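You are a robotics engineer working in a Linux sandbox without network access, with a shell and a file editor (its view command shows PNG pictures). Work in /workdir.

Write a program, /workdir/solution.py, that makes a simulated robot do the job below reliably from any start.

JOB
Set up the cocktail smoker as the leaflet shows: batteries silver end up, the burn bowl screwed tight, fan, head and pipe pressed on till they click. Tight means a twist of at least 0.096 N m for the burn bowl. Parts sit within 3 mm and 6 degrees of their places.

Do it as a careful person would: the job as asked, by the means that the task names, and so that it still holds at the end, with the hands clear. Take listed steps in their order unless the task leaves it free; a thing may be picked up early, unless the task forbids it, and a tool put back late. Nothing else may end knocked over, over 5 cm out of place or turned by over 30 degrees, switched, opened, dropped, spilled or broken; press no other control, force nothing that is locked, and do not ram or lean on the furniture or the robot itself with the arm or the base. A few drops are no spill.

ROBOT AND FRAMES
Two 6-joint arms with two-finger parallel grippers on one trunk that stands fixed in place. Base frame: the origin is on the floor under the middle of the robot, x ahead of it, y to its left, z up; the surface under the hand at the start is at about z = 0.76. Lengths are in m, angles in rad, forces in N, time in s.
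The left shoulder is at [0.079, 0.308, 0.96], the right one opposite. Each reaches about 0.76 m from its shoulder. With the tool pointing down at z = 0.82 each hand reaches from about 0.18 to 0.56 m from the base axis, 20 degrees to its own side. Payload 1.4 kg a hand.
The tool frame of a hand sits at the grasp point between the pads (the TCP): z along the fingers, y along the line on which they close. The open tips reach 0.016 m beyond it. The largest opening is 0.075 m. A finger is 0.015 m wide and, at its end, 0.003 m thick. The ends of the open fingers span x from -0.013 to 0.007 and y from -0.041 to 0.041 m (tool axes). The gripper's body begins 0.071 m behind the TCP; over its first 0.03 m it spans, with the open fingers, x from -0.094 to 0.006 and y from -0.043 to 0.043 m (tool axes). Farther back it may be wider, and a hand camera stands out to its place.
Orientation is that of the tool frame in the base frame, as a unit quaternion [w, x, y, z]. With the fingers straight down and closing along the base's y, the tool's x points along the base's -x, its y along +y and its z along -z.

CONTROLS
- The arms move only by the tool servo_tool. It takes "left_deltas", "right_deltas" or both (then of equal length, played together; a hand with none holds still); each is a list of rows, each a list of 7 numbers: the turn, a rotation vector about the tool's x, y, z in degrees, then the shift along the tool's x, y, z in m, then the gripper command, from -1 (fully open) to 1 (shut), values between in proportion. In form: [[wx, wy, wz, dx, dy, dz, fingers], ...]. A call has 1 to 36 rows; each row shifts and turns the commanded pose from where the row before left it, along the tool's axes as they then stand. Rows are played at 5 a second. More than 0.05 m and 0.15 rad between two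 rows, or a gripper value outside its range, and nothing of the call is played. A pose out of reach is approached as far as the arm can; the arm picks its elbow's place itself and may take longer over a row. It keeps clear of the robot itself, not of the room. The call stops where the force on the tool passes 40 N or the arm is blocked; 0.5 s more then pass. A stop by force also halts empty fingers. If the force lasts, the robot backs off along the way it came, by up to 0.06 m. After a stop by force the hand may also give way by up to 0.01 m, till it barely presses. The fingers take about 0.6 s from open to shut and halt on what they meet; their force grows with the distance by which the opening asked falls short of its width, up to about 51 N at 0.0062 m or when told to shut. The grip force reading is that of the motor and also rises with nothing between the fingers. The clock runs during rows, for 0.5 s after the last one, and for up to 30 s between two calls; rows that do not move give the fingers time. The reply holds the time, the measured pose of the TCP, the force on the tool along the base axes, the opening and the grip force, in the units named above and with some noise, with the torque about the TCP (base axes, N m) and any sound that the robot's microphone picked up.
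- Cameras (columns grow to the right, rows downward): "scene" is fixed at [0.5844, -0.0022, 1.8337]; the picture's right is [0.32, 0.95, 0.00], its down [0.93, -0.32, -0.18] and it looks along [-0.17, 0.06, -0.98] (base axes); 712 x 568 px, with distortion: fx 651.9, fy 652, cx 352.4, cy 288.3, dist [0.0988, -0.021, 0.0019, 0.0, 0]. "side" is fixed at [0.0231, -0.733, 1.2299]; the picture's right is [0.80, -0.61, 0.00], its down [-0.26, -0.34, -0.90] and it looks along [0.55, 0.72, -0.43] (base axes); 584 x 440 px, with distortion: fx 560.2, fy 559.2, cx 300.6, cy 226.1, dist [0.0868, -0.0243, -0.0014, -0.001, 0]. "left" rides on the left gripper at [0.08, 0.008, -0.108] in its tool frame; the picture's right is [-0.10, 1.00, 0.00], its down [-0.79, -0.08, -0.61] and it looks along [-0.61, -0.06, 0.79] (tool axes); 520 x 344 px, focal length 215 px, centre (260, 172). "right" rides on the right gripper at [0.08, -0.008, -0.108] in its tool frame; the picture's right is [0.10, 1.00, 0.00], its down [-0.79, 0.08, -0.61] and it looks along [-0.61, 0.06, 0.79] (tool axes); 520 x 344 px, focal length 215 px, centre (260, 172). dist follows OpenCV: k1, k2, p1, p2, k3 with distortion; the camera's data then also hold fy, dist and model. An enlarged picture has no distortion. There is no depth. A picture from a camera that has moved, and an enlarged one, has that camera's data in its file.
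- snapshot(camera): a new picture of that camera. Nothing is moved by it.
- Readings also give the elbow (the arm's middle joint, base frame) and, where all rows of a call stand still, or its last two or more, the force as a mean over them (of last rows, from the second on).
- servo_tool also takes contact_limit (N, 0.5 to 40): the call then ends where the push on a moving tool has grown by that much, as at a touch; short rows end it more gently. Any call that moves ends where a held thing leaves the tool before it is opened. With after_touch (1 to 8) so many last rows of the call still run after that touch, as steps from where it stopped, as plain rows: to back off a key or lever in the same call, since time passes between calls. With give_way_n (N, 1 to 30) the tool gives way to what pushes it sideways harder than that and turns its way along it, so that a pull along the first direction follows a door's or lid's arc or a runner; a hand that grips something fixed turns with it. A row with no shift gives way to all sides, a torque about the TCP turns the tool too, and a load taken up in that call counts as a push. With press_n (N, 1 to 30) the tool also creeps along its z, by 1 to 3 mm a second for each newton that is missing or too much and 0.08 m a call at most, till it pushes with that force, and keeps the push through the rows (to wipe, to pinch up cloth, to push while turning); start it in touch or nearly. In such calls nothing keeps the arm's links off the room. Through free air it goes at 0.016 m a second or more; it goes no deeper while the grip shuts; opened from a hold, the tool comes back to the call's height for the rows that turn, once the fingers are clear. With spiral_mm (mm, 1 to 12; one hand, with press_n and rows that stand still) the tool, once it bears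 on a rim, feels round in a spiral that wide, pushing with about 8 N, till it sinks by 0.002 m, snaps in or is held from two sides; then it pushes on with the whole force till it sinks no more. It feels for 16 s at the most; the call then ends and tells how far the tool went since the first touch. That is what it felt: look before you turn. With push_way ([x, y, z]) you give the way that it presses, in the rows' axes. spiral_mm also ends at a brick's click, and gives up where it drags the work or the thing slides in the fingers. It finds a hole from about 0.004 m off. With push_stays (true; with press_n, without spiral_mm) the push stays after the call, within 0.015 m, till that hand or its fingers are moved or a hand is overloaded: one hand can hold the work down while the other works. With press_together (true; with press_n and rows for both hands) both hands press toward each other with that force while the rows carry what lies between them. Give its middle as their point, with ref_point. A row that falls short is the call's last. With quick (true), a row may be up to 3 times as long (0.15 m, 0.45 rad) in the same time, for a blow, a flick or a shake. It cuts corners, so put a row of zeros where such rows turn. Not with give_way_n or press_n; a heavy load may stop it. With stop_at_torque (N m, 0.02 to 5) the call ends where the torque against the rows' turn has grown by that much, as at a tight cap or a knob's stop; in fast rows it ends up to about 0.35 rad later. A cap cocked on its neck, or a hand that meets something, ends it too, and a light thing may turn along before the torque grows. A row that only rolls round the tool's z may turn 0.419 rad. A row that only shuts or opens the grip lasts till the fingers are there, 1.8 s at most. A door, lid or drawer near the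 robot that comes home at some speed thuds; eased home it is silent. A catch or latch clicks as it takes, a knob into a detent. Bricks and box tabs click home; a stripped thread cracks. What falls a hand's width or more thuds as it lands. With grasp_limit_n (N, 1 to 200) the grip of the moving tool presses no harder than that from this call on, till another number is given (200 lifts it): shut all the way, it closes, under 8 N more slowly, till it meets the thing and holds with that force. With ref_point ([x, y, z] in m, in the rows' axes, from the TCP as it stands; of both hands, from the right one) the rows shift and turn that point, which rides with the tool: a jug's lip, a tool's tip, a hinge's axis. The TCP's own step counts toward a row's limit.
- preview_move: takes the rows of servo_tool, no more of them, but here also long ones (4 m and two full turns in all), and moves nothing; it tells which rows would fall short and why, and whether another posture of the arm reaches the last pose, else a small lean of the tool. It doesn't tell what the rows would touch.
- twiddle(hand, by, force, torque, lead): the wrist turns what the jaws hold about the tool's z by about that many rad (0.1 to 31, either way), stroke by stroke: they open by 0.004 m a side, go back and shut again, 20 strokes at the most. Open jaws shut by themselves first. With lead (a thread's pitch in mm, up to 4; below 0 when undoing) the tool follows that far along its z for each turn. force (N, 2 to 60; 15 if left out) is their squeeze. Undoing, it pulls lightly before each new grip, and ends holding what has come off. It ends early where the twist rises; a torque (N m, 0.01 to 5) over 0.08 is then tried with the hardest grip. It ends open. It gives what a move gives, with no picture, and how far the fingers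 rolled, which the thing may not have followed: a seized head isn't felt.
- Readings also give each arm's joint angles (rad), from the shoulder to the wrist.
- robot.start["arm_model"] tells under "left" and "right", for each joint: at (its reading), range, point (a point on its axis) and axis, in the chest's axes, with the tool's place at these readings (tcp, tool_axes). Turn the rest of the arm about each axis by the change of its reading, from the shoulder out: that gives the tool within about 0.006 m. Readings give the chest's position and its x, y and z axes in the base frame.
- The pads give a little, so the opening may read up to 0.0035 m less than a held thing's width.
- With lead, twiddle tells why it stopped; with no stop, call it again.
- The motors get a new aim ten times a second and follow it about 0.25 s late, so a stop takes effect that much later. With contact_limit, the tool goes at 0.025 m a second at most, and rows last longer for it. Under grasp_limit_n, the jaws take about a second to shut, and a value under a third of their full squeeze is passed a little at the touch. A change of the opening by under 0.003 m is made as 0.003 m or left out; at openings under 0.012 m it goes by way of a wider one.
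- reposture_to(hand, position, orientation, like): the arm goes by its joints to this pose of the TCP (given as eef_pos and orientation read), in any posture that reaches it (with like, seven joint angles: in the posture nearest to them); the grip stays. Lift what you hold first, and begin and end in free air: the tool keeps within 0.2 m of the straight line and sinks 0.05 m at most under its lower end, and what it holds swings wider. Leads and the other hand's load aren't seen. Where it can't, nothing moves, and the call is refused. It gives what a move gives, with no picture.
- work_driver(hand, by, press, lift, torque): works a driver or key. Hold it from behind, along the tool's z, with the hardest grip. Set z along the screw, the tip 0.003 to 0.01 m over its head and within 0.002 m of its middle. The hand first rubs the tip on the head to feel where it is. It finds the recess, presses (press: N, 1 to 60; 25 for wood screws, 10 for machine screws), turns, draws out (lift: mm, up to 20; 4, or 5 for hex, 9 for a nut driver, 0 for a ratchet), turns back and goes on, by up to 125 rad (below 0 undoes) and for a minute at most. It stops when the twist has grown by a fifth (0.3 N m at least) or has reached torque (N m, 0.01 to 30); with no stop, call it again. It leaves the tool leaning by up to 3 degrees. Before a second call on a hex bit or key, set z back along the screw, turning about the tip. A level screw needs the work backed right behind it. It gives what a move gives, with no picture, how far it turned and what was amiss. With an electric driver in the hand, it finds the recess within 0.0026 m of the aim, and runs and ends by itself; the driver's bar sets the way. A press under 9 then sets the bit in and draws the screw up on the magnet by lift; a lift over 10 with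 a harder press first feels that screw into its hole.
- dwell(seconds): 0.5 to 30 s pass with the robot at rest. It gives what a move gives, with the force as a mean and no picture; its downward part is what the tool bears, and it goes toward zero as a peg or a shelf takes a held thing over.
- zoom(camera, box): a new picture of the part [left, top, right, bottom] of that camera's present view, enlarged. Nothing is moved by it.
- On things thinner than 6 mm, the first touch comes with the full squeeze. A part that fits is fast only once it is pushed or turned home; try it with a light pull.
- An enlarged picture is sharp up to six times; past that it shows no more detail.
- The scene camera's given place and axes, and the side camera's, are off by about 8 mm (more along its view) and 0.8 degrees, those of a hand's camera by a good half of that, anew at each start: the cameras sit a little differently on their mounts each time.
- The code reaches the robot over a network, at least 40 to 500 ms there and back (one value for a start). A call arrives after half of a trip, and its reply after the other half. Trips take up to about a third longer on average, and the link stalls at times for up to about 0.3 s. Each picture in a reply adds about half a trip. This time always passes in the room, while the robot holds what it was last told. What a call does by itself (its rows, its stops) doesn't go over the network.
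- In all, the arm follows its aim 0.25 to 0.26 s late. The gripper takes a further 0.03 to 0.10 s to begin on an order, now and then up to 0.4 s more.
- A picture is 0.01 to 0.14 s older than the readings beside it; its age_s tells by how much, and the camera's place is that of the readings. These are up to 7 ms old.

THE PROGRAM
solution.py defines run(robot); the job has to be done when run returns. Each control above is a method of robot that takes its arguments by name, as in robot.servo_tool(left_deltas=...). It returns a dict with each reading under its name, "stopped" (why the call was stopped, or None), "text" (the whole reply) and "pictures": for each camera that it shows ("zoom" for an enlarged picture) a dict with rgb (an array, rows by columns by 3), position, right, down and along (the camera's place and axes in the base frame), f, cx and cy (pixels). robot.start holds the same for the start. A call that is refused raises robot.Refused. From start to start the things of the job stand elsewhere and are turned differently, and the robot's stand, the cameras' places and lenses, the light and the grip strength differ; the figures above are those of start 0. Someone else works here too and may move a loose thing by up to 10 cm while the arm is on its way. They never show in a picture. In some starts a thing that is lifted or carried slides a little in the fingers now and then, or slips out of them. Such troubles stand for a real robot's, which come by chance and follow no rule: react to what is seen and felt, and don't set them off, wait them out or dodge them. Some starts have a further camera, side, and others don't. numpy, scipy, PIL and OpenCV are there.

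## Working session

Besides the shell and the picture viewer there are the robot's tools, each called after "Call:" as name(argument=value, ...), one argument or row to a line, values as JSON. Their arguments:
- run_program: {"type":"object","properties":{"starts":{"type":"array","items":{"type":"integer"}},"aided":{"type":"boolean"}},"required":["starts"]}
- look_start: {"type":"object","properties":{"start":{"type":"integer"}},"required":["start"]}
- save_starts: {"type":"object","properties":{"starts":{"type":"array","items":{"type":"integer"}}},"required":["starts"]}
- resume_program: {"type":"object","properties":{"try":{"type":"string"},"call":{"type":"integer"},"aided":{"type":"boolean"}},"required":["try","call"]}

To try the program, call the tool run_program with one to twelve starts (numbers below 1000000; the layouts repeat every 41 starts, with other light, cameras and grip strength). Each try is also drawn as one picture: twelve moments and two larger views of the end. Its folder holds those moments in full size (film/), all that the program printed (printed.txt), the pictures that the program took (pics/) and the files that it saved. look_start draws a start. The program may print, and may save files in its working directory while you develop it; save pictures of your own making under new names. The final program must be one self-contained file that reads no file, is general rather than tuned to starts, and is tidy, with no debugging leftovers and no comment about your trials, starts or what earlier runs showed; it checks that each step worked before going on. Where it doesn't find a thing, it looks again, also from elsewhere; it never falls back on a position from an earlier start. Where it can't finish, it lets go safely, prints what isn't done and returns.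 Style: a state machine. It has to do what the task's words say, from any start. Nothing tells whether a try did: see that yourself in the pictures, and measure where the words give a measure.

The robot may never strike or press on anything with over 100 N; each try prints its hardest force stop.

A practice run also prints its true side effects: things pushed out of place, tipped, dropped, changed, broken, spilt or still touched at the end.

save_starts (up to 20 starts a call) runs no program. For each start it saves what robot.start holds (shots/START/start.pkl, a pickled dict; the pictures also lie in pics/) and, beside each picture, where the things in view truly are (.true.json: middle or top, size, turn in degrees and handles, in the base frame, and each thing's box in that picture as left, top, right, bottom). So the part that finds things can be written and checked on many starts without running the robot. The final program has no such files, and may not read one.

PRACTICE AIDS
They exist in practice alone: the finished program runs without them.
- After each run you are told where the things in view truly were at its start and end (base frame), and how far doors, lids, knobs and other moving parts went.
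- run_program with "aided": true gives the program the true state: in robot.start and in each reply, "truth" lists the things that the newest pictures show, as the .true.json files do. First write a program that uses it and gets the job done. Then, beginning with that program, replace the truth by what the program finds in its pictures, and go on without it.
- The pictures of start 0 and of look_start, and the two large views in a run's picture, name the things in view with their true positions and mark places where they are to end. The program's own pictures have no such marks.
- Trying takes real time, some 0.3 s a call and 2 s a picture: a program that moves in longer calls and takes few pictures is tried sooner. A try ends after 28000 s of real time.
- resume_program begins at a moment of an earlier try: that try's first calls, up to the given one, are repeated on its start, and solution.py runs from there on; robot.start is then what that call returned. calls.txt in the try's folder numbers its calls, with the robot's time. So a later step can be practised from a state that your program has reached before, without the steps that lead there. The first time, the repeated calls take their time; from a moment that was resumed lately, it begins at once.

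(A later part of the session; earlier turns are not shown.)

```bash
cd /workdir && cat src/things.py
```

```text
# ---------------------------------------------------------------- the things; origins lie in the middle of the foot

UNIT_X, UNIT_TOP, RING_X, DECK, MOTOR_X, MOTOR_TOP = 82, 73.7, -62, 18.6, 94, 80.5
CELL_X, CELL_Y, SOCKET_X, STUD_X, LID = 62.6, 10.2, -24.5, 18, 29.3
RACK_TOP, LEG_X, BAR_Z, SHORT_LEG, BEND, TUBE = 14, 60.2, 75.5, 29.6, 18.2, 4.8


def board_shape():
    s = Shape()
    s.plate(135, 72, 18, DECK, 3, (30, 16, 4))
    s.rim(oblong(38.1, 27.2, 2.5, (18, 13, 0)), (UNIT_X, 0, DECK), (0, 90), "both", GREY)
    s.uprights(UNIT_X, 38.1, 27.2, np.linspace(DECK + 3, UNIT_TOP - 3, 16), GREY, 2)
    s.prism(corners((-37.6, 37.6), (-26.8, 26.8), [0]), (UNIT_X, 0), 0, UNIT_TOP - 0.4)
    for r, out, count in ((51.1, 0, 60), (25.5, 180, 40)):
        s.rim(circle(r, count), (RING_X, 0, DECK), (out, 90), "both", GREY)
        s.rim(circle(r, count), (RING_X, 0, 25.1), (out, 90), "outline", GREY, 3.5)
    return s


def works_shape():
    """What shows of the motor unit's top until the head is on."""
    s = Shape()
    s.rim(oblong(38.1, 27.2, 2.5, (18, 13, 0)), (UNIT_X, 0, UNIT_TOP), (0, 90), "outline", GREY, 2)
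    s.rim(oblong(31.8, 20.2, 1, (18, 13, 0)), (UNIT_X, 0, 79.5), (20, 90), "outline", GREY)
    for xs, ys in (((-33, 33), (19.5, 22)), ((-33, 33), (-22, -19.5)), ((30.5, 33), (-22, 22)), ((-33, -30.5), (-22, 22))):
        s.prism(corners(xs, ys, [0]), (UNIT_X, 0), 70, 78.8)
    s.rim(circle(9.1, 28), (MOTOR_X, 0, MOTOR_TOP), (0, 90), "any")
    s.lathe(MOTOR_X, 2.47, np.linspace(82, 89, 5))
    s.prism(circle(2.5, 8)[0], (MOTOR_X, 0), 70, 90.5)
    for y in (CELL_Y, -CELL_Y):
        s.rim(circle(9.6, 20), (CELL_X, y, 76.4), (0, 90), "any", (1, 1, 1))
    return s


def rack_shape():
    s = Shape()
    s.plate(79.3, 25.6, 8, RACK_TOP, 1.7, (24, 8, 2))
    s.socket(-52, 11.8, RACK_TOP, 27.6)
    s.socket(0, 11.8, RACK_TOP, 27.6)
    return s


def stand_shape():
    """The pipe's holder, in the pipe's axes."""
    s = Shape()
    s.plate(86, 28, 8, RACK_TOP, 1.7, (24, 8, 2))
    s.socket(60.3, 9.8, RACK_TOP, 34)
    s.socket(-60.3, 9.8, RACK_TOP, 62)
    return s


def battery_shape():
    s = Shape()
    s.lathe(0, 7.1, np.linspace(2, 32, 18), BLUE)
    s.lathe(0, 7.1, np.linspace(34.5, 47, 8))
    s.rim(circle(7.1, 24), (0, 0, 33.4), (-5, 5), "both", WARM)
    s.rim(circle(7.1, 24), (0, 0, 48.2), (0, 90), "any", fillet=0.1)
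    s.rim(circle(7.1, 24), (0, 0, 0), (0, -90), "outline", BLUE, 0.3)
    s.rim(circle(2.4, 10), (0, 0, 50.1), (0, 90), "outline", fillet=0.3)
    s.prism(circle(7.1, 16)[0], (0, 0), 0, 48.2)
    return s


def pellet_shape():
    s = Shape()
    s.lathe(0, 7.55, np.linspace(2, 28, 16))
    s.rim(circle(7.55, 28), (0, 0, 29.7), (0, 90), "outline", fillet=1.3)
    s.rim(circle(7.55, 28), (0, 0, 0), (0, -90), "outline", fillet=1.3)
    s.prism(circle(7.2, 16)[0], (0, 0), 0.5, 29.5)
    return s


def fan_shape():
    s = Shape()
    s.rim(circle(16, 44), (0, 0, 0), (0, -90), "outline", WARM, 0.3)
    s.rim(circle(16, 44), (0, 0, 2), (0, 90), "outline", WARM, 0.3)
    s.rim(circle(5, 22), (0, 0, 13.8), (0, 90), "outline", LIGHT, 0.5)
    s.prism(circle(16, 20)[0], (0, 0), 0, 2)
    s.prism(circle(4.7, 10)[0], (0, 0), 0, 13.5)
    turns = np.array([rz(k * np.pi / 5) for k in range(10)])

    def all_round(points):
        return np.vstack([np.broadcast_to(points, (4, 3)) @ R.T for R in turns])

    for side in (1, -1):
        top, end = corners(np.linspace(7.5, 15, 4), [0.69 * side], [12.8]), corners([16.1], [0.69 * side], (3.5, 6, 9, 11.5))
        s.crease(all_round(top), all_round([0, side, 0]), UP, "any", LIGHT)
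        s.crease(all_round(end), all_round([1, 0, 0]), all_round([0, side, 0]), "outline")
    for R in turns:
        s.prism(corners((0, 16.1), (-0.69, 0.69), [0]) @ R.T, (0, 0), 0, 12.8)
    return s


def head_shape():
    s = Shape()
    s.rim(oblong(38, 27, 1, (20, 14, 0)), (0, 0, 0), (0, -90), "outline", GREY)
    s.uprights(0, 38, 27, np.linspace(2, 23, 8), GREY)
    s.rim(oblong(36.9, 26.1, 3, (20, 14, 0)), (0, 0, LID), (0, 90), "outline", GREY, 3.3)
    s.solid(np.vstack([corners((-38, 38), (-27, 27), (0, 24)), corners((-34, 34), (-23, 23), [LID - 0.3])]))
    s.boss(SOCKET_X, 9, LID, 44.8, WARM)
    s.lathe(STUD_X, 4.8, np.linspace(LID + 1, 35.5, 4), GOLD)
    s.rim(circle(4.05, 16), (STUD_X, 0, 38.1), (30, 90), "outline", GOLD)
    s.rim(circle(4.8, 16), (STUD_X, 0, LID), (0, 90), "both", GOLD)
    s.prism(circle(4.2, 12)[0], (STUD_X, 0), LID, 38.1)
    return s


def bowl_shape():
    s = Shape()
    s.lathe(0, 13.45, np.linspace(13, 25, 12), GOLD)
    s.lathe(0, np.linspace(10.1, 11.2, 6), np.linspace(1, 10.5, 6), GOLD)
    s.rim(circle(13.45, 36), (0, 0, 26.1), (0, 90), "outline", GOLD)
    s.rim(circle(13.45, 18), (0, 0, 26.1), (0, 90), "both")
    s.rim(circle(13.45, 36), (0, 0, 11.8), (0, -60), "any")
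    s.rim(circle(11.2, 36), (0, 0, 10.1), (-6, -60), "both")
    s.rim(circle(10.05, 28), (0, 0, 0), (0, -90), "outline", GOLD)
    s.rim(circle(10.05, 20), (0, 0, 0), (0, -90), "both")
    s.rim(circle(4.9, 20), (0, 0, 0), (-180, -90), "outline")
    s.rim(circle(11.1, 32), (0, 0, 26.1), (135, 90), "any")
    s.prism(circle(13.45, 18)[0], (0, 0), 11.8, 26.1)
    s.prism(circle(10, 14)[0], (0, 0), 0, 11.8)
    return s


def pipe_shape():
    s = Shape()
    a = np.linspace(0, np.pi / 2, 7)
    bend = [LEG_X, 0, BAR_Z] + BEND * np.c_[np.cos(a) - 1, 0 * a, np.sin(a) - 1]
    s.tube(np.vstack([[LEG_X, 0, 0], bend, bend[::-1] * [-1, 1, 1], [-LEG_X, 0, SHORT_LEG]]), TUBE, 80, WARM)
    for x, z in ((LEG_X, 0), (-LEG_X, SHORT_LEG)):
        s.rim(circle(TUBE, 20), (x, 0, z), (0, -90), "outline", WARM, 1.0)
    return s


def glass_shape():
    s = Shape()
    s.rim(circle(29.1, 48), (0, 0, 64), (0, 90), "any", SHADE)
    s.rim(circle(27, 48), (0, 0, 64), (180, 90), "any", SHADE)
    s.lathe(0, np.linspace(25.6, 28.9, 16), np.linspace(3, 61, 16), slope=-0.058)
    s.rim(circle(25.4, 30), (0, 0, 0), (-4, -90), "outline")
    s.solid(np.vstack([circle(25.4, 16)[0], circle(29.1, 16)[0] + 64 * UP]), clear=True)
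    return s


def ice_shape():
    s = Shape()
    s.ball(20 * UP, 20, 48)
    return s


def mould_shape():
    s = Shape()
    s.rim(circle(22, 40), (0, 0, 9.8), (0, 90), "outline", BLUE)
    s.rim(circle(22, 40), (0, 0, 9.8), (0, 90), "both")
    s.rim(circle(22, 40), (0, 0, 0), (0, -90), "outline", BLUE)
    s.lathe(0, 22, np.linspace(1, 9, 4), BLUE)
    s.prism(circle(22, 20)[0], (0, 0), 0, 9.8)
    return s


def dome_shape():
    s = Shape()
    a = np.linspace(0.08, 1.25, 12)
    r, z = 54.8 * np.cos(a), 65.5 + 47 * np.sin(a)
    s.lathe(0, 54.8, np.linspace(3, 65, 14))
    s.lathe(0, r, z, slope=np.arctan2(54.8 * np.sin(a), 47 * np.cos(a)))
    s.rim(circle(54.8, 40), (0, 0, 0), (0, -90), "outline")
    s.boss(0, 12, 110, 130, WARM)
    s.rim(circle(7.2, 20), (0, 0, 130), (135, 90), "any")
    s.solid(np.vstack([circle(55, 16)[0]] + [circle(u, 16)[0] + v * UP for u, v in zip(r[::3], z[::3])]), clear=True)
    return s


def leaflet_shape():
    """Only its bulk, in the board's axes: it stands behind the board like a tent."""
    s = Shape()
    s.solid(np.vstack([corners((-222, 224), (92, 250), [0]), corners((-222, 224), (155, 190), [295])]))
    return s


def fixtures_shape():
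    """Bulk of the robot's base plate and of what stands to the right of the table, in the base frame."""
    s = Shape()
    for block in (((-200, 190), (-480, 480), (0, 855)), ((-500, 350), (-900, -470), (0, 930)),
                  ((350, 1200), (-900, -540), (0, 930)), ((580, 1200), (-900, -480), (0, 1060))):
        s.solid(corners(*block), clear=True)
    return s


def finger_shape(width):
    """The outlines of both fingers as the hand's own camera sees them, in tool axes."""
    s = Shape()
    outer = np.array([[6, 1.61, 14.8], [6.45, 6.22, -12.75], [6.9, 8.6, -19.6], [7.45, 17.9, -42.6]])
    inner = np.array([[-8.1, 0, 14.8], [-17.5, 0, 4.7], [-29, 0, -12.6], [-59.2, 2.8, -42.6]])
    for side in (1, -1):
        for line, out in ((outer, side), (inner, -side)):
            line = (line + [0, width / 2, 0]) * [1, side, 1]
            for a, b in zip(line, line[1:]):
                s.wire(np.linspace(a, b, 10)[1:-1], b - a, [0, out, 0])
        s.wire(corners([4.5], side * (width / 2 + np.array([0.4, 0.8, 1.2])), [15.8]), [0, 1, 0], [0.5, 0, 1])
        s.solid(corners((-25, 7), side * (width / 2 + np.array([0, 10])), (-25, 16)), clear=True)
    return s


def hand_blocks(width):
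    """Corners of the blocks that make up a gripper opened to width: fingers, body, motor, camera and its stalk."""
    sections = [corners((back, 6.5), (0, thick), [z]) for z, back, thick in
                ((16, -6, 2), (5, -17, 3.5), (-13, -29, 6.3), (-43, -59, 18), (-66, -90, 30))]
    blocks = [(np.stack([a, b], 1).reshape(8, 3) + [0, width / 2, 0]) * [1, side, 1]
              for side in (1, -1) for a, b in zip(sections, sections[1:])]
    return blocks + [corners((-94, 8), (-48, 48), (-66, -104)), corners((-90, -8), (-38, 38), (-104, -205)),
                     corners((76, 106), (-24, 24), (-102, -136)), corners((-10, 80), (-12, 12), (-112, -132))]


@lru_cache(None)
def hand_shape(width):
    s = Shape()
    for block in hand_blocks(width):
        s.solid(block)
    return s


def lying(radius, length, taper=0.0):
    return shift(0, 0, radius) @ pose(ry(np.pi / 2 - taper)) @ shift(0, 0, -length / 2)


def capsized(height):
    return shift(0, 0, height) @ pose(ry(np.pi))


UPRIGHT = np.eye(4)
SHAPES = {"board": Shape.joined([(board_shape(), UPRIGHT), (works_shape(), UPRIGHT)]), "rack": rack_shape(),
          "stand": stand_shape(), "first battery": battery_shape(), "second battery": battery_shape(),
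          "pellet": pellet_shape(), "fan": fan_shape(), "head": head_shape(), "bowl": bowl_shape(), "pipe": pipe_shape(),
          "glass": glass_shape(), "ice": ice_shape(), "mould": mould_shape(), "dome": dome_shape(),
          "leaflet": leaflet_shape(), "fixtures": fixtures_shape()}
HEADED_BOARD = Shape.joined([(SHAPES["board"], UPRIGHT), (SHAPES["head"], shift(UNIT_X, 0, UNIT_TOP))])
HOLDERS = {"rack": {"first battery": shift(-52, 0, RACK_TOP), "second battery": shift(0, 0, RACK_TOP),
                    "pellet": shift(52, 0, RACK_TOP)},
           "stand": {"pipe": shift(0, 0, RACK_TOP + 1.3)}, "mould": {"ice": shift(0, 0, 3)}}
TUMBLED = {"first battery": [lying(7.1, 50)], "second battery": [lying(7.1, 50)], "pellet": [lying(7.55, 30)],
           "fan": [capsized(13.8), lying(16, 13)], "bowl": [capsized(26.1), lying(13.25, 26, 0.29), lying(13.45, 26)],
           "glass": [lying(27.2, 64, 0.058)],
           "pipe": [shift(0, 40 * way, TUBE) @ pose(rx(way * np.pi / 2)) for way in (1, -1)]}
```

```bash
cd /workdir && cat src/sight.py
```

```text
# ---------------------------------------------------------------- seeing

Search = namedtuple("Search", "span step grain least shunned last", defaults=((), None))
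SEARCHES = {"rack": Search(360, 8, 4, 0.55), "first battery": Search(1, 1, 1.2, 0.55),
            "second battery": Search(1, 1, 1.2, 0.55), "pellet": Search(1, 1, 1.2, 0.6), "stand": Search(360, 8, 4, 0.5),
            "pipe": Search(360, 5, 2, 0.55), "head": Search(360, 12, 3, 0.55), "fan": Search(36, 12, 1.5, 0.6),
            "bowl": Search(1, 1, 1.5, 0.55), "mould": Search(1, 1, 2, 0.6), "ice": Search(1, 1, 1.5, 0.55),
            "dome": Search(1, 1, 3, 0.53), "glass": Search(1, 1, 2, 0.42)}
TURNS = {"fan": (-9, 0, 9, 18), "head": (-8, -4, 0, 4, 8), "pipe": (-6, -3, 0, 3, 6), "stand": (-6, -3, 0, 3, 6)}
LOOKOUTS = ((0.33, 0.3, 1.05, 0.4), (0.33, 0.14, 1.02, 0.2), (0.44, 0.36, 1.0, 0.5), (0.27, 0.32, 1.0, 0.1))
BOARD_VIEWS = ((10, 0, 0.16, 0.17), (25, 30, 0.12, 0.15), (20, -40, 0.12, 0.16), (30, 0, 0.08, 0.14),
               (0, 0, 0.22, 0.14), (5, 25, 0.2, 0.2), (35, -20, 0.1, 0.19))


def upright(T):
    return T[2, 2] > 0.7


def on_ground(T, height):
    return pose(rz(yaw_of(T)), [*T[:2, 3], height])


class Sight:
    """Takes pictures, finds the things in them, and calibrates the arms."""

    def __init__(self, link, room):
        self.link, self.room = link, room
        self.scene, self.landmark = Eye(link, "scene"), SHAPES["board"]
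        self.sightings, self.fingers, self.boards = [], {}, {}

    def overview(self, eye, count):
        """A camera's whole view, put together from count by count enlarged parts."""
        boxes = [np.r_[np.maximum(eye.frame * at / count - 4, 0), np.minimum(eye.frame * (at + 1) / count + 4, eye.frame)]
                 for at in corners(range(count), range(count))]
        return View(mosaic([eye.picture(box) for box in boxes]), eye.camera)

    def look(self, eye, points=None, margin=0.0):
        """A view from a camera, enlarged on the points if there are any."""
        box = None
        if points is not None:
            c = apply(inv(eye.camera), points)
            depth = np.maximum(c[:, 2:], 0.03)
            pixels, pad = eye.centre + eye.f * c[:, :2] / depth, eye.f * margin / depth.min()
            low, high = np.clip([pixels.min(0) - pad, pixels.max(0) + pad], 0, eye.frame)
            half = eye.frame / 2 * np.clip(((high - low) / eye.frame).max(), 1 / 6, 1)
            middle = np.clip((low + high) / 2, half, eye.frame - half)
            box = np.r_[middle - half, middle + half]
        view = View(eye.picture(box), eye.camera)
        view.blockers = list(self.room.bodies().values())
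        return view

    def prospect(self, arm, T, *hands):
        """The view, without a picture, that a hand would have at the tool pose T, past these other hands."""
        view = View({"rgb": np.zeros((*arm.frame[::-1], 0)), "f": arm.f, "cx": arm.centre[0], "cy": arm.centre[1]},
                    T @ arm.mount)
        view.blockers = [*self.room.standing().values(), *hands]
        return view

    def overviews(self, first):
        """Views of the table, one after another: from the scene camera, then from the hands, first one first."""
        arms = sorted(self.room.arms.values(), key=lambda arm: arm is not first)
        for arm in arms:
            self.room.park(arm)
        yield self.overview(self.scene, 3)
        for lookout, arm in product(LOOKOUTS, arms):
            if not arm.load:
                arm.opening = OPEN
                self.room.hover(arm, *lookout)
                yield self.overview(arm, 3)

    def spot(self, view, shape, search):
        """Best fit of a shape that stands on the table or on a plate, clear of the other things and the shunned places.

        A fit counts for less the more of it is hidden, and the farther it is from where the thing was last held.
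        """
        reach = np.clip((view.eye[2] - TABLE) * (0.09 if search.span > 1 else 0.055), 0.03, 0.1)
        spots = corners(np.arange(0.26 + reach, 0.82, 2 * reach), np.arange(-0.55 + reach, 0.58, 2 * reach), [TABLE])
        spots = spots[view.inside(view.project(spots), -0.1 * view.size.max())]
        poses = [pose(rz(a), p) for a in np.radians(np.arange(0, search.span, search.step)) for p in spots]
        view.blockers = others = list(self.room.bodies().values())

        def grounded(T):
            T = moved(T, (view.eye - T[:3, 3]) * (self.room.ground(T[:3, 3]) - TABLE) / (view.eye[2] - TABLE))
            free = (all(np.linalg.norm(T[:2, 3] - place[:2]) > max(0.7 * shape.box[1, 0], 0.02) for place in search.shunned)
                    and self.room.clearance(apply(T, shape.points), others) > -0.015
                    and self.room.clearance(apply(T, [shape.middle]), others) > 0)
            return T if free and view.share(shape, T) > 0.4 else None

        def weighed(fit):
            share = view.share(shape, fit.pose)
            margin = fit.support * (share > 0.4) - 0.3 * (1 - share) ** 2 - search.least
            far = 0 if search.last is None else np.linalg.norm((fit.pose - search.last)[:2, 3])
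            return fit._replace(support=search.least + margin / (1 + (far / 0.3) ** 2))

        found = sweep(view, shape, poses, 1.45 * reach, search.grain * MM, best=8, grounded=grounded)
        return best_fit([weighed(refine([view], shape, T, spread((0.3, 0.3, 6), (6, 6, 2)), 0.006, rounds=4)) for T in found])

    def register(self, view):
        """Puts a view's camera right by the board, and places the board if it is missing. Tells whether it is seen."""
        places, search = self.room.places, Search(360, 6, 5, 0.55)
        known = places.pop("board", None)
        B = self.spot(view, self.landmark, search).pose
        starts = [moved(B, (view.eye - B[:3, 3]) * part) for part in np.linspace(-0.045, 0.045, 7)]
        fit = best_fit([refine([view], self.landmark, T, spread(1, 15), 0.004, rounds=4) for T in starts])
        if fit.support > search.least:
            known = on_ground(fit.pose, TABLE) if known is None else known
            view.camera = known @ inv(fit.pose) @ view.camera
        if known is not None:
            places["board"] = known
        return fit.support > search.least

    def survey(self, view, layouts, margin, **hints):
        """Places the things of whichever layout fits a view from above best, if by more than the margin so far.

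        Gives the margin by which their best fit has passed.
        """
        name, places = next(iter(layouts[0])), self.room.places
        found = {member: places.pop(member) for member in layouts[0] if member in places}
        view = view.matte() if name == "pipe" else view
        for layout in layouts:
            search = SEARCHES[name]._replace(**hints)
            if abs(layout[name][2, 2]) < 0.7 and search.span < 360:
                search = search._replace(span=360, step=12, least=0.6)
            fit = self.spot(view, Shape.joined([(SHAPES[member], at) for member, at in layout.items()]), search)
            if fit.support - search.least > margin:
                T = on_ground(fit.pose, self.room.ground(fit.pose[:3, 3]))
                found, margin = {member: T @ at for member, at in layout.items()}, fit.support - search.least
        places.update(found)
        return margin

    def vantage(self, arm, target, tilt, swing, back, up):
        """Tool pose that lies back from and above the target, or None if the arm can't be there."""
        heading = bearing(arm.hand, target) + np.radians(swing) * np.array([0.6, 1])
        T = pose(tool_axes(heading[1], np.radians(tilt)), target + up * UP - back * rz(heading[0])[:, 0])
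        free = arm.slack(ik(arm.hand, T)) > 0.12 and self.room.gauge(arm, OPEN)(T) > 0.035
        return T if free else None

    def post(self, arm, worker, tools, staying):
        """The tool pose from which a hand best sees the board and the load of the working hand at its tool poses.

        Poses near the present one are worth so much more as staying says. None if there is no room anywhere.
        """
        shape, hand = SHAPES[worker.load], hand_shape(round(OPEN))
        target = apply(np.mean(tools, 0) @ worker.hold, shape.middle)
        across = unit(target - (tools[-1] @ worker.mount)[:3, 3])

        def worth(T):
            views = [self.prospect(arm, T, (hand, T), (hand_shape(round(worker.width)), tool)) for tool in tools]
            seen = sum(view.share(shape, tool @ worker.hold) for view, tool in zip(views, tools))
            ray = target - views[0].eye
            return (seen + views[-1].share(self.landmark, self.room.places["board"])
                    + np.linalg.norm(np.cross(across, unit(ray))) - 2 * np.linalg.norm(ray)
                    + staying * (gap(arm.tool, T)[0] < 0.001 + 0.05 * (staying < 0)))

        specs = product((25, 45), -SIDE[arm.hand] * np.array([-15, 0, 15, 30, 45]), (0.19, 0.24, 0.29), (0.07, 0.13))
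        posts = [T for T in (arm.tool, *(self.vantage(arm, target, *spec) for spec in specs)) if T is not None
                 and self.room.clearance(apply(T, hand_skin(round(OPEN))), [(hand, tool) for tool in tools]) > 0.025]
        return max(posts, key=worth, default=None)

    def fit_board(self, arm, reach):
        """Fit of the board, within reach of its known place, as this hand's camera sees it."""
        shape, B = self.landmark, self.room.places["board"]
        views = [self.look(arm)]
        rolls = np.radians(np.arange(-9, 10, 3)) if reach > 0.02 else [0.0]
        axis = unit(B[:3, 3] - views[0].eye)
        found = sweep(views[0], shape, [turned(B, rot(axis * a), B[:3, 3]) for a in rolls], reach, 2 * MM)
        B = best_fit([refine(views, shape, T, spread(4, 10), 0.008, rounds=4) for T in found] or
                     [Fit(B, None, 0, 0, 0)]).pose
        for xs, height in (((45, 120), 85), ((-115, -10), 25)):
            views.append(self.look(arm, apply(B, corners(xs, (-35, 35), (15, height)) * MM), 0.005))
        return refine(views, shape, B, spread(4, 10), 0.004)

    def locate(self, views, name, guesses, reach, slack, rests=False):
        """Fit of a thing that is within reach of one of the guessed poses, the first by preference.

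        It may lean off that pose by about slack degrees. If it rests on something, it is about as high as guessed.
        A single view is searched at several depths.
        """
        shape, cov, fits = SHAPES[name], spread((slack, slack, 5), 4), []
        for T in guesses:
            middle, poses = apply(T, shape.middle), [T @ pose(rz(a)) for a in np.radians(TURNS.get(name, [0]))]
            if rests and not upright(T):
                poses += [turned(T, rz(a), middle) for a in (-0.12, -0.06, 0.06, 0.12)]
            rays = [way * unit(views[0].eye - middle) for way in (1, -1) if len(views) == 1]
            poses += [moved(S, 0.8 * reach * ray * [1, 1, not rests]) for S, ray in product(poses, rays)]
            starts = [S for view in views
                      for S in sweep(view, shape, poses, reach, 0.8 * MM, 2 + len(rays), copy if rests else None)]
            fit = best_fit([refine(views, shape, S, cov, 0.002, rounds=4) for S in (T, *starts)])
            starts = [moved(fit.pose, 0.005 * ray) for ray in rays]
            fits.append(best_fit([fit] + [refine(views, shape, S, cov, 0.002, rounds=4) for S in starts]))
        most = max(fit.count for fit in fits) or 1
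        return max(fits, key=lambda fit: fit.support * np.cbrt(fit.count / most) + 0.04 * (fit is fits[0]))

    def board_for(self, arm):
        """Where this hand's camera has the board, or None if it sees too little of it."""
        known = self.boards.get(arm)
        if known is None or max(gap(known[0], arm.camera)) > 0.0005:
            fits = (self.fit_board(arm, reach) for reach in (0.012, 0.11))
            sound = (fit.pose for fit in fits if fit.support > 0.5 and np.sqrt(np.diag(fit.cov)[3:]).max() < MM)
            self.boards[arm] = arm.camera, next(sound, None)
        return self.boards[arm][1]

    def views_of(self, name, T, reach):
        """Close views of a thing near the pose T on the board, each camera put right by what it sees of the board."""
        views = []
        for arm in self.room.arms.values():
            if self.board_for(arm) is not None:
                change = self.room.places["board"] @ inv(self.board_for(arm))
                views.append(self.look(arm, apply(inv(change) @ T, SHAPES[name].points), reach))
                views[-1].camera = change @ arm.camera
        return views

    def fit_fingers(self, arm, views):
        """Finds the camera's mount from views of the fingers, taken at the present opening."""
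        shape, prior = finger_shape(arm.width), inv(arm.given_mount)
        for view in views:
            view.camera, view.blockers = np.eye(4), []
        cov = adjoint(arm.given_mount) @ spread(0.6, (4, 4, 8)) @ adjoint(arm.given_mount).T
        poses = [moved(prior, depth * unit(prior[:3, 3])) for depth in np.linspace(-0.028, 0.028, 15)]
        starts = [T for view in views for T in sweep(view, shape, poses, 0.018, 0.8 * MM)]
        fit = best_fit([refine(views, shape, T, cov, 0.003, prior, 4) for T in starts])
        if fit.support > 0.45:
            self.fingers[arm.hand] = fit.pose, fit.cov + spread(0.1, 0.2)
        else:
            self.fingers[arm.hand] = prior, cov
        return fit

    def calibrate(self, arm):
        """Views the board from several sides to find the arm's joint offsets. Tells whether enough views fitted."""
        finger_views, count = [], 0
        arm.opening = 44.0
        for spec in BOARD_VIEWS:
            T = self.vantage(arm, apply(self.room.places["board"], [-0.03 * SIDE[arm.hand], 0, 0.03]), *spec)
            if count == 5 or T is None:
                continue
            self.room.travel(arm, T, 0.04)
            fit = self.fit_board(arm, 0.07 if count == 0 else 0.035 if count == 1 else 0.015)
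            finger_views.append(self.look(arm, apply(arm.tool, finger_shape(arm.width).points), 0.003))
            if fit.support > 0.6:
                count += 1
                self.sightings.append((arm, arm.joints - arm.offsets, inv(fit.pose) @ arm.camera))
                self.solve()
        self.fit_fingers(arm, finger_views)
        self.solve()
        return count >= 3

    def calibrate_scene(self):
        view = self.look(self.scene, apply(self.room.places["board"], self.landmark.points), 0.06)
        self.register(view)
        self.scene.mount = view.camera

    def solve(self):
        """Joint offsets, camera mounts and board pose that explain all sightings of the board."""
        arms = list(self.room.arms.values())
        board = self.room.places["board"]
        priors = [self.fingers.get(arm.hand, (inv(arm.given_mount), spread(0.6, 4))) for arm in arms]
        weights = [np.linalg.cholesky(np.linalg.inv(cov)).T for _, cov in priors]

        def unpack(x):
            mounts = [inv(tool @ twist(m)) for (tool, _), m in zip(priors, x[15:].reshape(2, 6))]
            return board @ pose(rz(x[0]), [x[1], x[2], 0]), x[3:15].reshape(2, 6), mounts

        def misses(x):
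            B, offsets, mounts = unpack(x)
            out = [x[:3] / [0.015, 0.015, 0.015], x[3:15] / 0.08, weights[0] @ x[15:21], weights[1] @ x[21:]]
            for arm, q, camera in self.sightings:
                k = arms.index(arm)
                miss = untwist(inv(fk(arm.hand, q + offsets[k]) @ mounts[k]) @ B @ camera)
                out += [np.degrees(miss[:3]) / 0.2, miss[3:] / (0.7 * MM)]
            return np.concatenate(out)

        B, offsets, mounts = unpack(least_squares(misses, np.zeros(27), loss="soft_l1", f_scale=2, x_scale=0.01).x)
        for arm, offset, mount in zip(arms, offsets, mounts):
            arm.offsets, arm.mount = offset, mount
        change = B @ inv(board)
        self.room.places.update({name: change @ T for name, T in self.room.places.items()})
```

```bash
cd /workdir && cat src/arm.py; cat exp/dev.py exp/drop2.py; cat tools/ck.sh tools/ckload.py
```

```text
# ---------------------------------------------------------------- one arm

STIFFNESS = np.array([80.0, 80.0, 80.0, 14.0, 10.0, 10.0])
FRICTION = np.array([5.0, 14.0, 6.5, 4.0, 5.5, 4.5]) * 1e-3
OPEN = 75.0
PAD, TIP = np.array([[-2, 0, 8], [5.5, 0, 16]]) * MM
EASING = (1, 1, 0.6, 0.4, 0.28, 0.18, 0.11, 0.06, 0.03, 0, 0)


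class Slipped(Exception):
    """A held part has left the fingers."""


class Blocked(Exception):
    """An arm has met something on its way."""


class Link:
    """The robot, its latest readings, what it has heard, and its arms."""

    def __init__(self, robot):
        self.robot, self.readings, self.heard = robot, robot.start, ""
        self.arms = {hand: Arm(self, hand) for hand in SIDE}


class Eye:
    """One of the robot's cameras."""

    def __init__(self, link, name):
        self.link, self.name = link, name
        picture = link.robot.start["pictures"][name]
        self.mount, self.frame = camera_pose(picture), np.array(picture["rgb"].shape[1::-1])
        self.f, self.centre = picture["f"], np.array([picture["cx"], picture["cy"]])

    @property
    def camera(self):
        return self.mount

    def picture(self, box=None):
        if box is None:
            return self.link.robot.snapshot(camera=self.name)["pictures"][self.name]
        return self.link.robot.zoom(camera=self.name, box=[float(v) for v in box])["pictures"]["zoom"]


class Arm(Eye):
    """One arm. Joint angles and poses are the true ones: the readings corrected by the calibration.

    A joint comes to rest short of its aim by its friction, and off it by its sag; aims allow for both.
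    """

    def __init__(self, link, hand):
        super().__init__(link, hand)
        self.hand = hand
        self.command, self.aimed, self.opening = self.read_pose(), ik(hand, self.read_pose()), OPEN
        self.offsets, self.sag, self.bare, self.way = np.zeros((4, 6))
        self.mount = self.given_mount = inv(self.read_pose()) @ self.mount
        self.load, self.hold, self.adrift = None, np.eye(4), False

    def read(self, name):
        return self.link.readings[f"{self.hand}_{name}"]

    def read_pose(self):
        w, x, y, z = self.read("orientation")
        return pose(Rotation.from_quat([x, y, z, w]).as_matrix(), self.read("eef_pos"))

    @property
    def joints(self):
        return ik(self.hand, self.read_pose()) + self.offsets

    @property
    def tool(self):
        return fk(self.hand, self.joints)

    @property
    def camera(self):
        return self.tool @ self.mount

    @property
    def width(self):
        return self.read("grip_width") / MM

    def slack(self, q):
        """How far the joints are from their nearest limit, in rad; a third of one before the mast, or 0.08 m of reach, is one."""
        read = q - self.offsets
        spare = (UPPER + FORE) * (1 - np.cos(np.maximum(np.minimum(q, read)[..., 2] - FORE_BEND, 0) / 2))
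        return np.minimum(np.minimum(read - Q_MIN, (Q_MAX - read) * [3, 1, 1, 1, 1, 1]).min(-1), spare / 0.08)

    def aim(self, q):
        """The aim at which the joints rest at q."""
        return q - self.offsets + self.sag + self.way * FRICTION

    def give(self, q, push, point=PAD):
        """How far the aim has to lie beyond the joints q for a point of the tool to exert the force push."""
        lever = fk(self.hand, q)[:3, :3] @ point
        return jacobian(self.hand, q).T @ np.r_[push, np.cross(lever, push)] / STIFFNESS

    def play(self, aims, **options):
        """Sends joint aims as rows, rounded as the robot takes them. Tells whether all of them were played."""
        commands, rows = [self.command], []
        for aim in aims:
            start, end = commands[-1], fk(self.hand, np.clip(aim, Q_MIN + 0.02, Q_MAX - 0.01))
            far, turn = gap(start, end)
            count = int(max(far / 0.045, turn / 0.14)) + 1
            for k in range(count):
                step = untwist(inv(commands[-1]) @ between(start, end, (k + 1) / count))
                turn, slide = np.round(np.degrees(step[:3]), 2), np.round(step[3:], 4)
                rows.append([*turn.tolist(), *slide.tolist(), float(1 - 2 * self.opening / OPEN)])
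                commands.append(commands[-1] @ pose(rot(np.radians(turn)), slide))
        for first in range(0, len(rows), 36):
            reply = self.link.robot.servo_tool(**{self.hand + "_deltas": rows[first:first + 36]}, **options)
            self.link.readings = reply
            self.link.heard += " ".join(line for line in reply["text"].splitlines() if line.startswith("heard"))
            short = re.search(r"out of reach.*?row (\d+)", reply["text"])
            if reply["stopped"]:
                for arm in self.link.arms.values():
                    arm.halt(arm.read_pose(), False)
                if self.load and "left the tool" in reply["stopped"]:
                    raise Slipped
                return False
            if short:
                last, missed = commands[first + int(short[1]) - 1:][:2]
                self.halt(last if gap(last, missed)[0] < 0.008 else self.read_pose(), True)
                return False
        self.command, self.aimed = commands[-1], aims[-1]
        return True

    def halt(self, command, adrift):
        """Takes note of the pose that is commanded after a call has ended early; a stop holds both arms where they are."""
        self.command, self.aimed, self.way, self.adrift = command, ik(self.hand, command), np.zeros(6), adrift

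    def anchor(self):
        """If the commanded pose has become unsure, it follows from the readings after a free move."""
        if self.adrift:
            self.aimed, self.adrift = self.aim(self.joints), False
            self.command = fk(self.hand, self.aimed)

    def follow(self, path, pace=1.0, force=0.0, **options):
        """Goes through the joint angles in path, easing in and out; pace 1 is 0.15 m or 0.5 rad a second."""
        path = np.array(path)
        tools = [fk(self.hand, q) for q in path]
        steps = [max(gap(a, b)[0] / 0.03, gap(a, b)[1] / 0.1, 1e-6) / pace for a, b in zip(tools, tools[1:])]
        length = np.r_[0, np.cumsum(steps)]
        count = int(length[-1]) + 3
        done = np.cumsum(np.minimum(np.minimum(np.arange(count) + 1, count - np.arange(count)), 2.5))
        points = np.array([np.interp(np.r_[0, done] / done[-1] * length[-1], length, joint) for joint in path.T]).T
        aims, turning = [], points[0].copy()
        for q in points[1:]:
            goes = np.abs(q - turning) > 0.001
            self.way = np.where(goes, np.sign(q - turning), self.way)
            turning = np.where(goes, q, turning)
            aims.append(self.aim(q) + self.give(q, -force * UP))
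        return self.play(aims + aims[-1:], **options)

    def line(self, start, end):
        far, turn = gap(start, end)
        return [ik(self.hand, between(start, end, part)) for part in np.linspace(0, 1, int(max(far / 0.01, turn / 0.05)) + 2)]

    def glide(self, T, pace=1.0, **options):
        """Takes the tool to T in a straight line."""
        return self.follow(self.line(self.tool, T), pace, **options)

    def settle(self, T, point, within):
        """Brings a point of the tool to where T puts it, with every joint's friction taken up for going on down."""
        goal, sag = ik(self.hand, T), self.sag
        trend = ik(self.hand, moved(T, -0.01 * UP)) - goal
        self.way = np.where(np.abs(trend) > 0.002, np.sign(trend), np.where(self.way == 0, 1, self.way))
        back, miss = self.way * (2 * FRICTION + 0.006), np.inf
        for turn in range(5):
            self.play([self.aim(goal) - back * part for part in EASING])
            last, miss = miss, np.linalg.norm((apply(T, point) - apply(self.tool, point)) * [1, 1, 0.4])
            self.sag = self.sag + np.clip(goal - self.joints, -0.012, 0.012) * np.clip(miss / 0.004, 0.3, 0.9)
            if miss < within or turn > 1 and miss > max(0.003, 0.8 * last):
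                break
        if miss > 0.003:
            self.sag = sag
        return miss <= 0.003

    def lower(self, by, speed, force=0.0):
        """Goes straight down from where it is, at speed in m a second, and ends bearing down with force."""
        start, aim = self.tool, self.aimed - self.aim(self.joints)
        depths = np.linspace(0, by, int(by / speed / 0.2) + 2)[1:]
        steps = [(ik(self.hand, moved(start, -depth * UP)), 0.0) for depth in depths]
        steps += [(steps[-1][0], force * part) for part in (0.5, 1, 1, 1)]
        return self.play([aim + self.aim(q) + self.give(q, -load * UP) for q, load in steps])

    def weigh(self, T):
        """Allows for the weight of a load that has just been lifted to T."""
        if T[2, 3] - self.tool[2, 3] > 0.003:
            self.sag = self.sag + 0.8 * np.clip(ik(self.hand, T) - self.joints, -0.04, 0.04) * [0, 1, 1, 1, 1, 0]

    def unload(self):
        """Takes the load to be borne elsewhere, and aims at where the arm is, so that it won't spring when it lets go."""
        self.load, self.sag, self.way = None, self.bare, np.zeros(6)
        self.aimed = self.aim(self.joints)

    def grip(self, opening, force=200.0):
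        """Sets the fingers' opening in millimetres, with no more squeeze than force."""
        self.opening = float(np.clip(opening, 0, OPEN))
        return self.play([self.aimed] * 3, grasp_limit_n=float(force))


import pickle, time, traceback
np.set_printoptions(precision=2, suppress=True, linewidth=200)
LOG = open('log.txt', 'w')
def say(*a,**k):
    print(*a, file=LOG, flush=True,**k)
NAMES={'oak pellet':'pellet','rocks glass':'glass','ice ball':'ice','smoke dome':'dome','fan wheel':'fan','smoker head':'head','burn bowl':'bowl','smoke pipe':'pipe','ice mould':'mould','smoker board':'board'}
def true_poses(truth):
    out={};nb=0
    for t in truth or []:
        n=NAMES.get(t['name'])
        if t['name']=='battery': n=('first battery','second battery')[nb];nb+=1
        if n is None or 'centre' not in t: continue
        out[n]=pose(rz(np.radians(t['yaw'])),[*t['centre'][:2],t['foot_top_z'][0]])
    return out
def fmt(x): return '[%.1f %.1f %.1f deg | %.1f %.1f %.1f mm]'%(*np.degrees(x[:3]),*(x[3:]*1e3))
def spy(cls,name,after):
    f=getattr(cls,name)
    def g(*a,**k):
        r=f(*a,**k);after(r,*a,**k);return r
    setattr(cls,name,g)
spy(Sight,'fit_board',lambda r,s,arm,reach:(r.support<.6 or VERBOSE or reach>.1) and say('  board',arm.hand,reach,'%.2f'%r.support,r.count,fmt(untwist(inv(s.room.places['board'])@r.pose)),'sd',np.sqrt(np.diag(r.cov)[3:])*1e3))
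spy(Sight,'fit_fingers',lambda r,s,arm,v:say('  fingers',arm.hand,'%.2f'%r.support,r.count,fmt(untwist(arm.given_mount@r.pose)),'sd',fmt(np.sqrt(np.diag(r.cov)))))
VIEWS=[]
def keep(tag,views,**k):
    VIEWS.append(dict(tag=tag,views=[dict(rgb=np.uint8(v.rgb.clip(0,255)),f=v.f,cx=v.centre[0]+.5,cy=v.centre[1]+.5,camera=v.camera.copy(),blockers=[(next((n for n,x in SHAPES.items() if x is s),None) or round(2*s.bulk[0][:,1].min()),T) for s,T in v.blockers]) for v in views],**k))
def save(): pickle.dump(VIEWS,open('views.pkl','wb'))
VERBOSE=0
J=None
def on_locate(r,s,views,name,T,*a):
    T=T[0]
    keep(name+' '+STATE,views,fits=[(name,r.pose)])
    say('  locate',name,'%.2f'%r.support,r.count,'moved',fmt(untwist(inv(T)@r.pose)),*(('goal',fmt(untwist(inv(J.goal)@r.pose))) if STATE not in('approach','hand_over') else ()),len(views))
spy(Sight,'locate',on_locate)
def on_play(r,a,aims,**k):
    R=a.link.readings
    known=('stops so far','t:','left_','right_','left joints allow','right joints allow','chest','truth')
    extra=[l for l in R['text'].splitlines() if not l.startswith(known)]
    if extra or not r: say('   !!',a.hand,R['stopped'],extra)
    if J and J.todo and J.part.base in J.places:
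        print(a.link.robot.calls,STATE,a.hand,len(aims),'part',fmt(untwist(inv(J.goal)@a.tool@a.hold)) if a.load else '','lag',((np.array(aims[-1])+a.offsets-a.joints)*1e3).round(),'way',a.way.astype(int),'sag',(a.sag*1e3).round(),'F',a.read('force'),'M',a.read('moment'),'w %.1f'%a.width,file=TRACE,flush=True)
    if STATE in LOUD and J and a is J.arm:
        P=inv(J.goal)@a.tool@a.hold
        say('    play',fmt(untwist(P)),'F',np.array(R.get(a.hand+'_mean force',a.read('force'))),'M',a.read('moment'),'w %.1f'%a.width)
LOUD=('insert','press','screw');TRACE=open('log.txt'.replace('log','trace'),'w') if LOG.name!='/dev/null' else LOG
spy(Arm,'play',on_play)
spy(Arm,'settle',lambda r,a,T,point=np.zeros(3),within=0:say('  settle',r,(apply(a.tool,point)-apply(T,point))*1e3))
spy(Arm,'grip',lambda r,a,*x:say('  grip',x,'%.1f'%a.width,a.read('grip_force')))
def ht(T): return '-' if T is None else '(%.0f %.0f)'%(np.degrees(np.arctan2(T[1,2],T[0,2])),np.degrees(np.arccos(-T[2,2])))
def on_plan(p,*a): say('  plan',p.arm and (p.arm.hand,'%.1f'%p.cost,ht(p.pick),ht(p.put)),p.taker and ('relay',p.grip[:3,3]*1e3,ht(p.meeting@p.grip)))
spy(Planner,'best',on_plan)
spy(Sight,'spot',lambda r,s,view,shape,search:say('  spot',search[:4],'%.2f'%r.support,r.count,r.pose[:3,3]*1e3,'%.0f'%np.degrees(yaw_of(r.pose))))
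spy(Sight,'overview',lambda r,s,eye,n:(setattr(r,'blockers',list(s.room.bodies().values())),keep('overview '+eye.name,[r],fits=[],places=dict(s.room.places))))
spy(Sight,'register',lambda r,s,v:say('  register',r,fmt(untwist(inv(s.scene.mount)@v.camera))))
spy(Job,'set_board',lambda r,j,B:say('  set board',B[:3,3]*1e3,'%.1f'%np.degrees(yaw_of(B))))
def only(j):
    if ONLY:
        keepers=[n for n in PARTS if n in ONLY or n not in j.untouched]
        for n in list(PARTS):
            if n not in keepers: del PARTS[n]
        j.todo=[n for n in ONLY]
spy(Job,'calibrate',lambda r,j:only(j))
STATE=''
def wrap_state(n):
    f=getattr(Job,n)
    def g(j):
        global STATE,J
        STATE,J=n,j
        if n in CKPT: checkpoint(j,n)
        if time.time()-T0>5000 and n=='find': raise RuntimeError('too long')
        if n!='choose': say('==',n,j.todo[:1],'t',j.link.readings['t'],'real %.0f'%(time.time()-T0),'call',j.link.robot.calls)
        return f(j)
    setattr(Job,n,g)
for st in State:
    if hasattr(Job,st.name.lower()): wrap_state(st.name.lower())
T0=time.time()
_run=run
CKPT=('approach','press','carry','hand_over','find','poke','lost','finish','check','put_down')
RESUME=None;ONLY=None
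class Proxy:
    def __init__(s,robot): s.robot,s.start,s.calls,s.Refused=robot,robot.start,0,robot.Refused
    def __getattr__(s,n):
        def f(**k):
            s.calls+=1
            return getattr(s.robot,n)(**k)
        return f
def plain(x,j):
    if isinstance(x,Counter): return ('@cnt',{k.name:v for k,v in x.items()})
    if isinstance(x,Arm): return ('@arm',x.hand)
    if isinstance(x,tuple) and hasattr(x,'_fields'): return ('@nt',type(x).__name__,[plain(v,j) for v in x])
    return x
def unplain(x,j):
    if isinstance(x,tuple) and len(x) and isinstance(x[0],str):
        if x[0]=='@cnt': return Counter({State[k]:v for k,v in x[1].items()})
        if x[0]=='@arm': return j.arms[x[1]]
        if x[0]=='@nt': return globals()[x[1]](*[unplain(v,j) for v in x[2]])
    return x
def checkpoint(j,n):
    start={k:v for k,v in j.link.robot.start.items() if k!='pictures'}
    start['pictures']={c:{k:(v.shape if k=='rgb' else v) for k,v in p.items()} for c,p in j.link.robot.start['pictures'].items()}
    pickle.dump(dict(state=n,heard=j.link.heard,calls=j.link.robot.calls,start=start,readings={k:v for k,v in j.link.readings.items() if k!='pictures'},
      arms={h:{k:v for k,v in a.__dict__.items() if k!='link'} for h,a in j.arms.items()},places=j.places,scene=j.sight.scene.mount,
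      job={k:plain(v,j) for k,v in j.__dict__.items() if k not in('link','arms','room','sight','places')}),open('ck_%d.pkl'%j.link.robot.calls,'wb'))
def resumed(robot):
    import base64,zlib
    c=pickle.loads(zlib.decompress(base64.b64decode(RESUME)))
    for p in c['start']['pictures'].values(): p['rgb']=np.zeros(p['rgb'],np.uint8)
    robot.start,robot.calls=c['start'],c['calls']
    j=Job(robot);j.link.readings=c['readings']
    for h,a in j.arms.items(): a.__dict__.update(c['arms'][h])
    j.places.update(c['places']);j.sight.scene.mount=c['scene']
    if 'head' not in c['job']['todo'] and 'head' not in c['job']['untouched']: j.sight.landmark=HEADED_BOARD
    for a in j.arms.values(): a.bare=getattr(a,'bare',a.sag);a.aimed=c['arms'][a.hand].get('aimed',ik(a.hand,a.command))
    j.__dict__.update({k:unplain(v,j) for k,v in c['job'].items() if k!='clicked'});j.link.heard=c.get('heard','')
    return j,State[c['state'].upper()]
def main(robot):
    if RESUME:
        j,state=resumed(robot)
        only(j)
        for n in list(PARTS):
            if n not in j.todo and n in j.untouched: del PARTS[n]
        j.visits[state]-=1;j.run(state)
    else:
        j=Job(robot)
        j.run()
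def run(robot):
    try: main(Proxy(robot))
    except Exception: say(traceback.format_exc());raise
    finally:
        save()
        if J and 'board' in J.places: say('end',*(n+fmt(untwist(inv(J.places['board'])@T)) for n,T in J.places.items() if n in PARTS and n not in J.todo),'board',J.places.get('board',np.eye(4))[:3,3]*1e3,sep='\n  ')

DROP=[n for n in PARTS if n!='ice'];DROPPED=set();RNG=None
_travel=Room.travel
def travel(room,arm,T,margin=0.03):
    global RNG
    if arm.load and arm.load in DROP and arm.load not in DROPPED:
        RNG=RNG or np.random.default_rng(int(abs(arm.link.robot.start['left_eef_pos'][0])*1e6+arm.link.readings['t']*10))
        DROPPED.add(arm.load);path=room.route(arm,ik(arm.hand,T),margin);P=np.array([fk(arm.hand,q)[:3,3] for q in path]);L=np.r_[0,np.cumsum(np.linalg.norm(np.diff(P,axis=0),axis=1))]
        part=RNG.uniform(.05,.9);k=max(int(np.searchsorted(L,part*L[-1])),1)
        arm.follow(path[:k+1],0.8);n,arm.load=arm.load,None
        say('  DROP',n,'%.2f'%part,(arm.tool@arm.hold)[:3,3]*1e3);arm.grip(PARTS[n].width+6);arm.grip(0);arm.load=n
        raise Slipped
    _travel(room,arm,T,margin)
Room.travel=travel
_give=Job.give_up
def give_up(j):
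    _give(j);n=j.todo.pop(0);j.places[n]=j.places[PARTS[n].base]@shift(*PARTS[n].seat)
    gone={'head':('bowl','pellet','pipe'),'bowl':('pellet',),'glass':('ice',)}.get(n,())
    j.todo[:]=[m for m in j.todo if m not in gone]
    for m in gone: del PARTS[m]
    if j.arm.load: j.arm.load=None;j.arm.grip(OPEN)
    j.visits,j.failed,j.misses,j.link.heard=Counter(),[],[],'';j.doubts.clear()
    return State.CHOOSE
Job.give_up=give_up
_lost=Job.lost
Job.lost=lambda j:(_lost(j),State.GIVE_UP)[j.visits[State.LOST]>3]
#!/bin/bash
# tools/ck.sh RUN CALL [extra files]: dev build that resumes from a checkpoint
cd /workdir; r=$1; c=$2; shift 2
python -c "
import base64,zlib
print('RESUME=%r'%base64.b64encode(zlib.compress(open('runs/$r/ck_$c.pkl','rb').read())).decode())" > tmp/ck.py
tools/mk.sh exp/dev.py tmp/ck.py "$@"
exec(open('/workdir/tools/env.py').read())
class Fake:
    class Refused(Exception): pass
def ckload(run,call):
    c=pickle.load(open(f'/workdir/runs/{run}/ck_{call}.pkl','rb'))
    for p in c['start']['pictures'].values(): p['rgb']=np.zeros(p['rgb'],np.uint8)
    r=Fake();r.start=c['start'];j=Job(r);j.link.readings=c['readings']
    def un(x):
        if isinstance(x,tuple) and len(x) and isinstance(x[0],str):
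            if x[0]=='@cnt': return Counter({State[k]:v for k,v in x[1].items()})
            if x[0]=='@arm': return j.arms[x[1]]
            if x[0]=='@nt': return globals()[x[1]](*[un(v) for v in x[2]])
        return x
    for h,a in j.arms.items(): a.__dict__.update(c['arms'][h])
    j.places.update(c['places']);j.sight.scene.mount=c['scene']
    j.__dict__.update({k:un(v) for k,v in c['job'].items() if k!='clicked'})
    if 'head' not in j.todo: j.sight.landmark=HEADED_BOARD
    return j
def put(j,arm,q,width=None):
    T=fk(arm.hand,q-arm.offsets);x,y,z,w=Rotation.from_matrix(T[:3,:3]).as_quat()
    j.link.readings[arm.hand+'_eef_pos']=T[:3,3];j.link.readings[arm.hand+'_orientation']=[w,x,y,z]
    if width is not None: j.link.readings[arm.hand+'_grip_width']=width*MM;arm.opening=width
def fmt(x): return '[%.1f %.1f %.1f | %.1f %.1f %.1f]'%(*np.degrees(x[:3]),*(x[3:]*1e3))
def ht(T): return '-' if T is None else '(%.0f %.0f)'%(np.degrees(np.arctan2(T[1,2],T[0,2])),np.degrees(np.arccos(-T[2,2])))
def segs(hand,q):
    T,p,_=chain(hand,q)
    return dict(upper=(p[1],p[2]),fore=(p[2],p[3]),wrist=(p[3],p[4]),motor=(p[4],apply(T,[-.044,0,-.08])),cam=(apply(T,[.09,0,-.12]),apply(T,[0,0,-.12])),fing=(apply(T,[-.044,0,-.08]),T[:3,3]))
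def sdist(a,b):
    A=np.linspace(*a,15);B=np.linspace(*b,15);return np.linalg.norm(A[:,None]-B,axis=2).min()
def near(a,qa,b,qb,n=3):
    A,B=segs(a,qa),segs(b,qb)
    return ' '.join('%d %s-%s'%x for x in sorted((round(sdist(A[i],B[k])*1e3),i,k) for i in A for k in B if not(i==k=='fing'))[:n])
def parkq(a):
    spot=np.array([.2,.44*SIDE[a.hand],1.08]);return ik(a.hand,pose(tool_axes(bearing(a.hand,spot),.55),spot))
```

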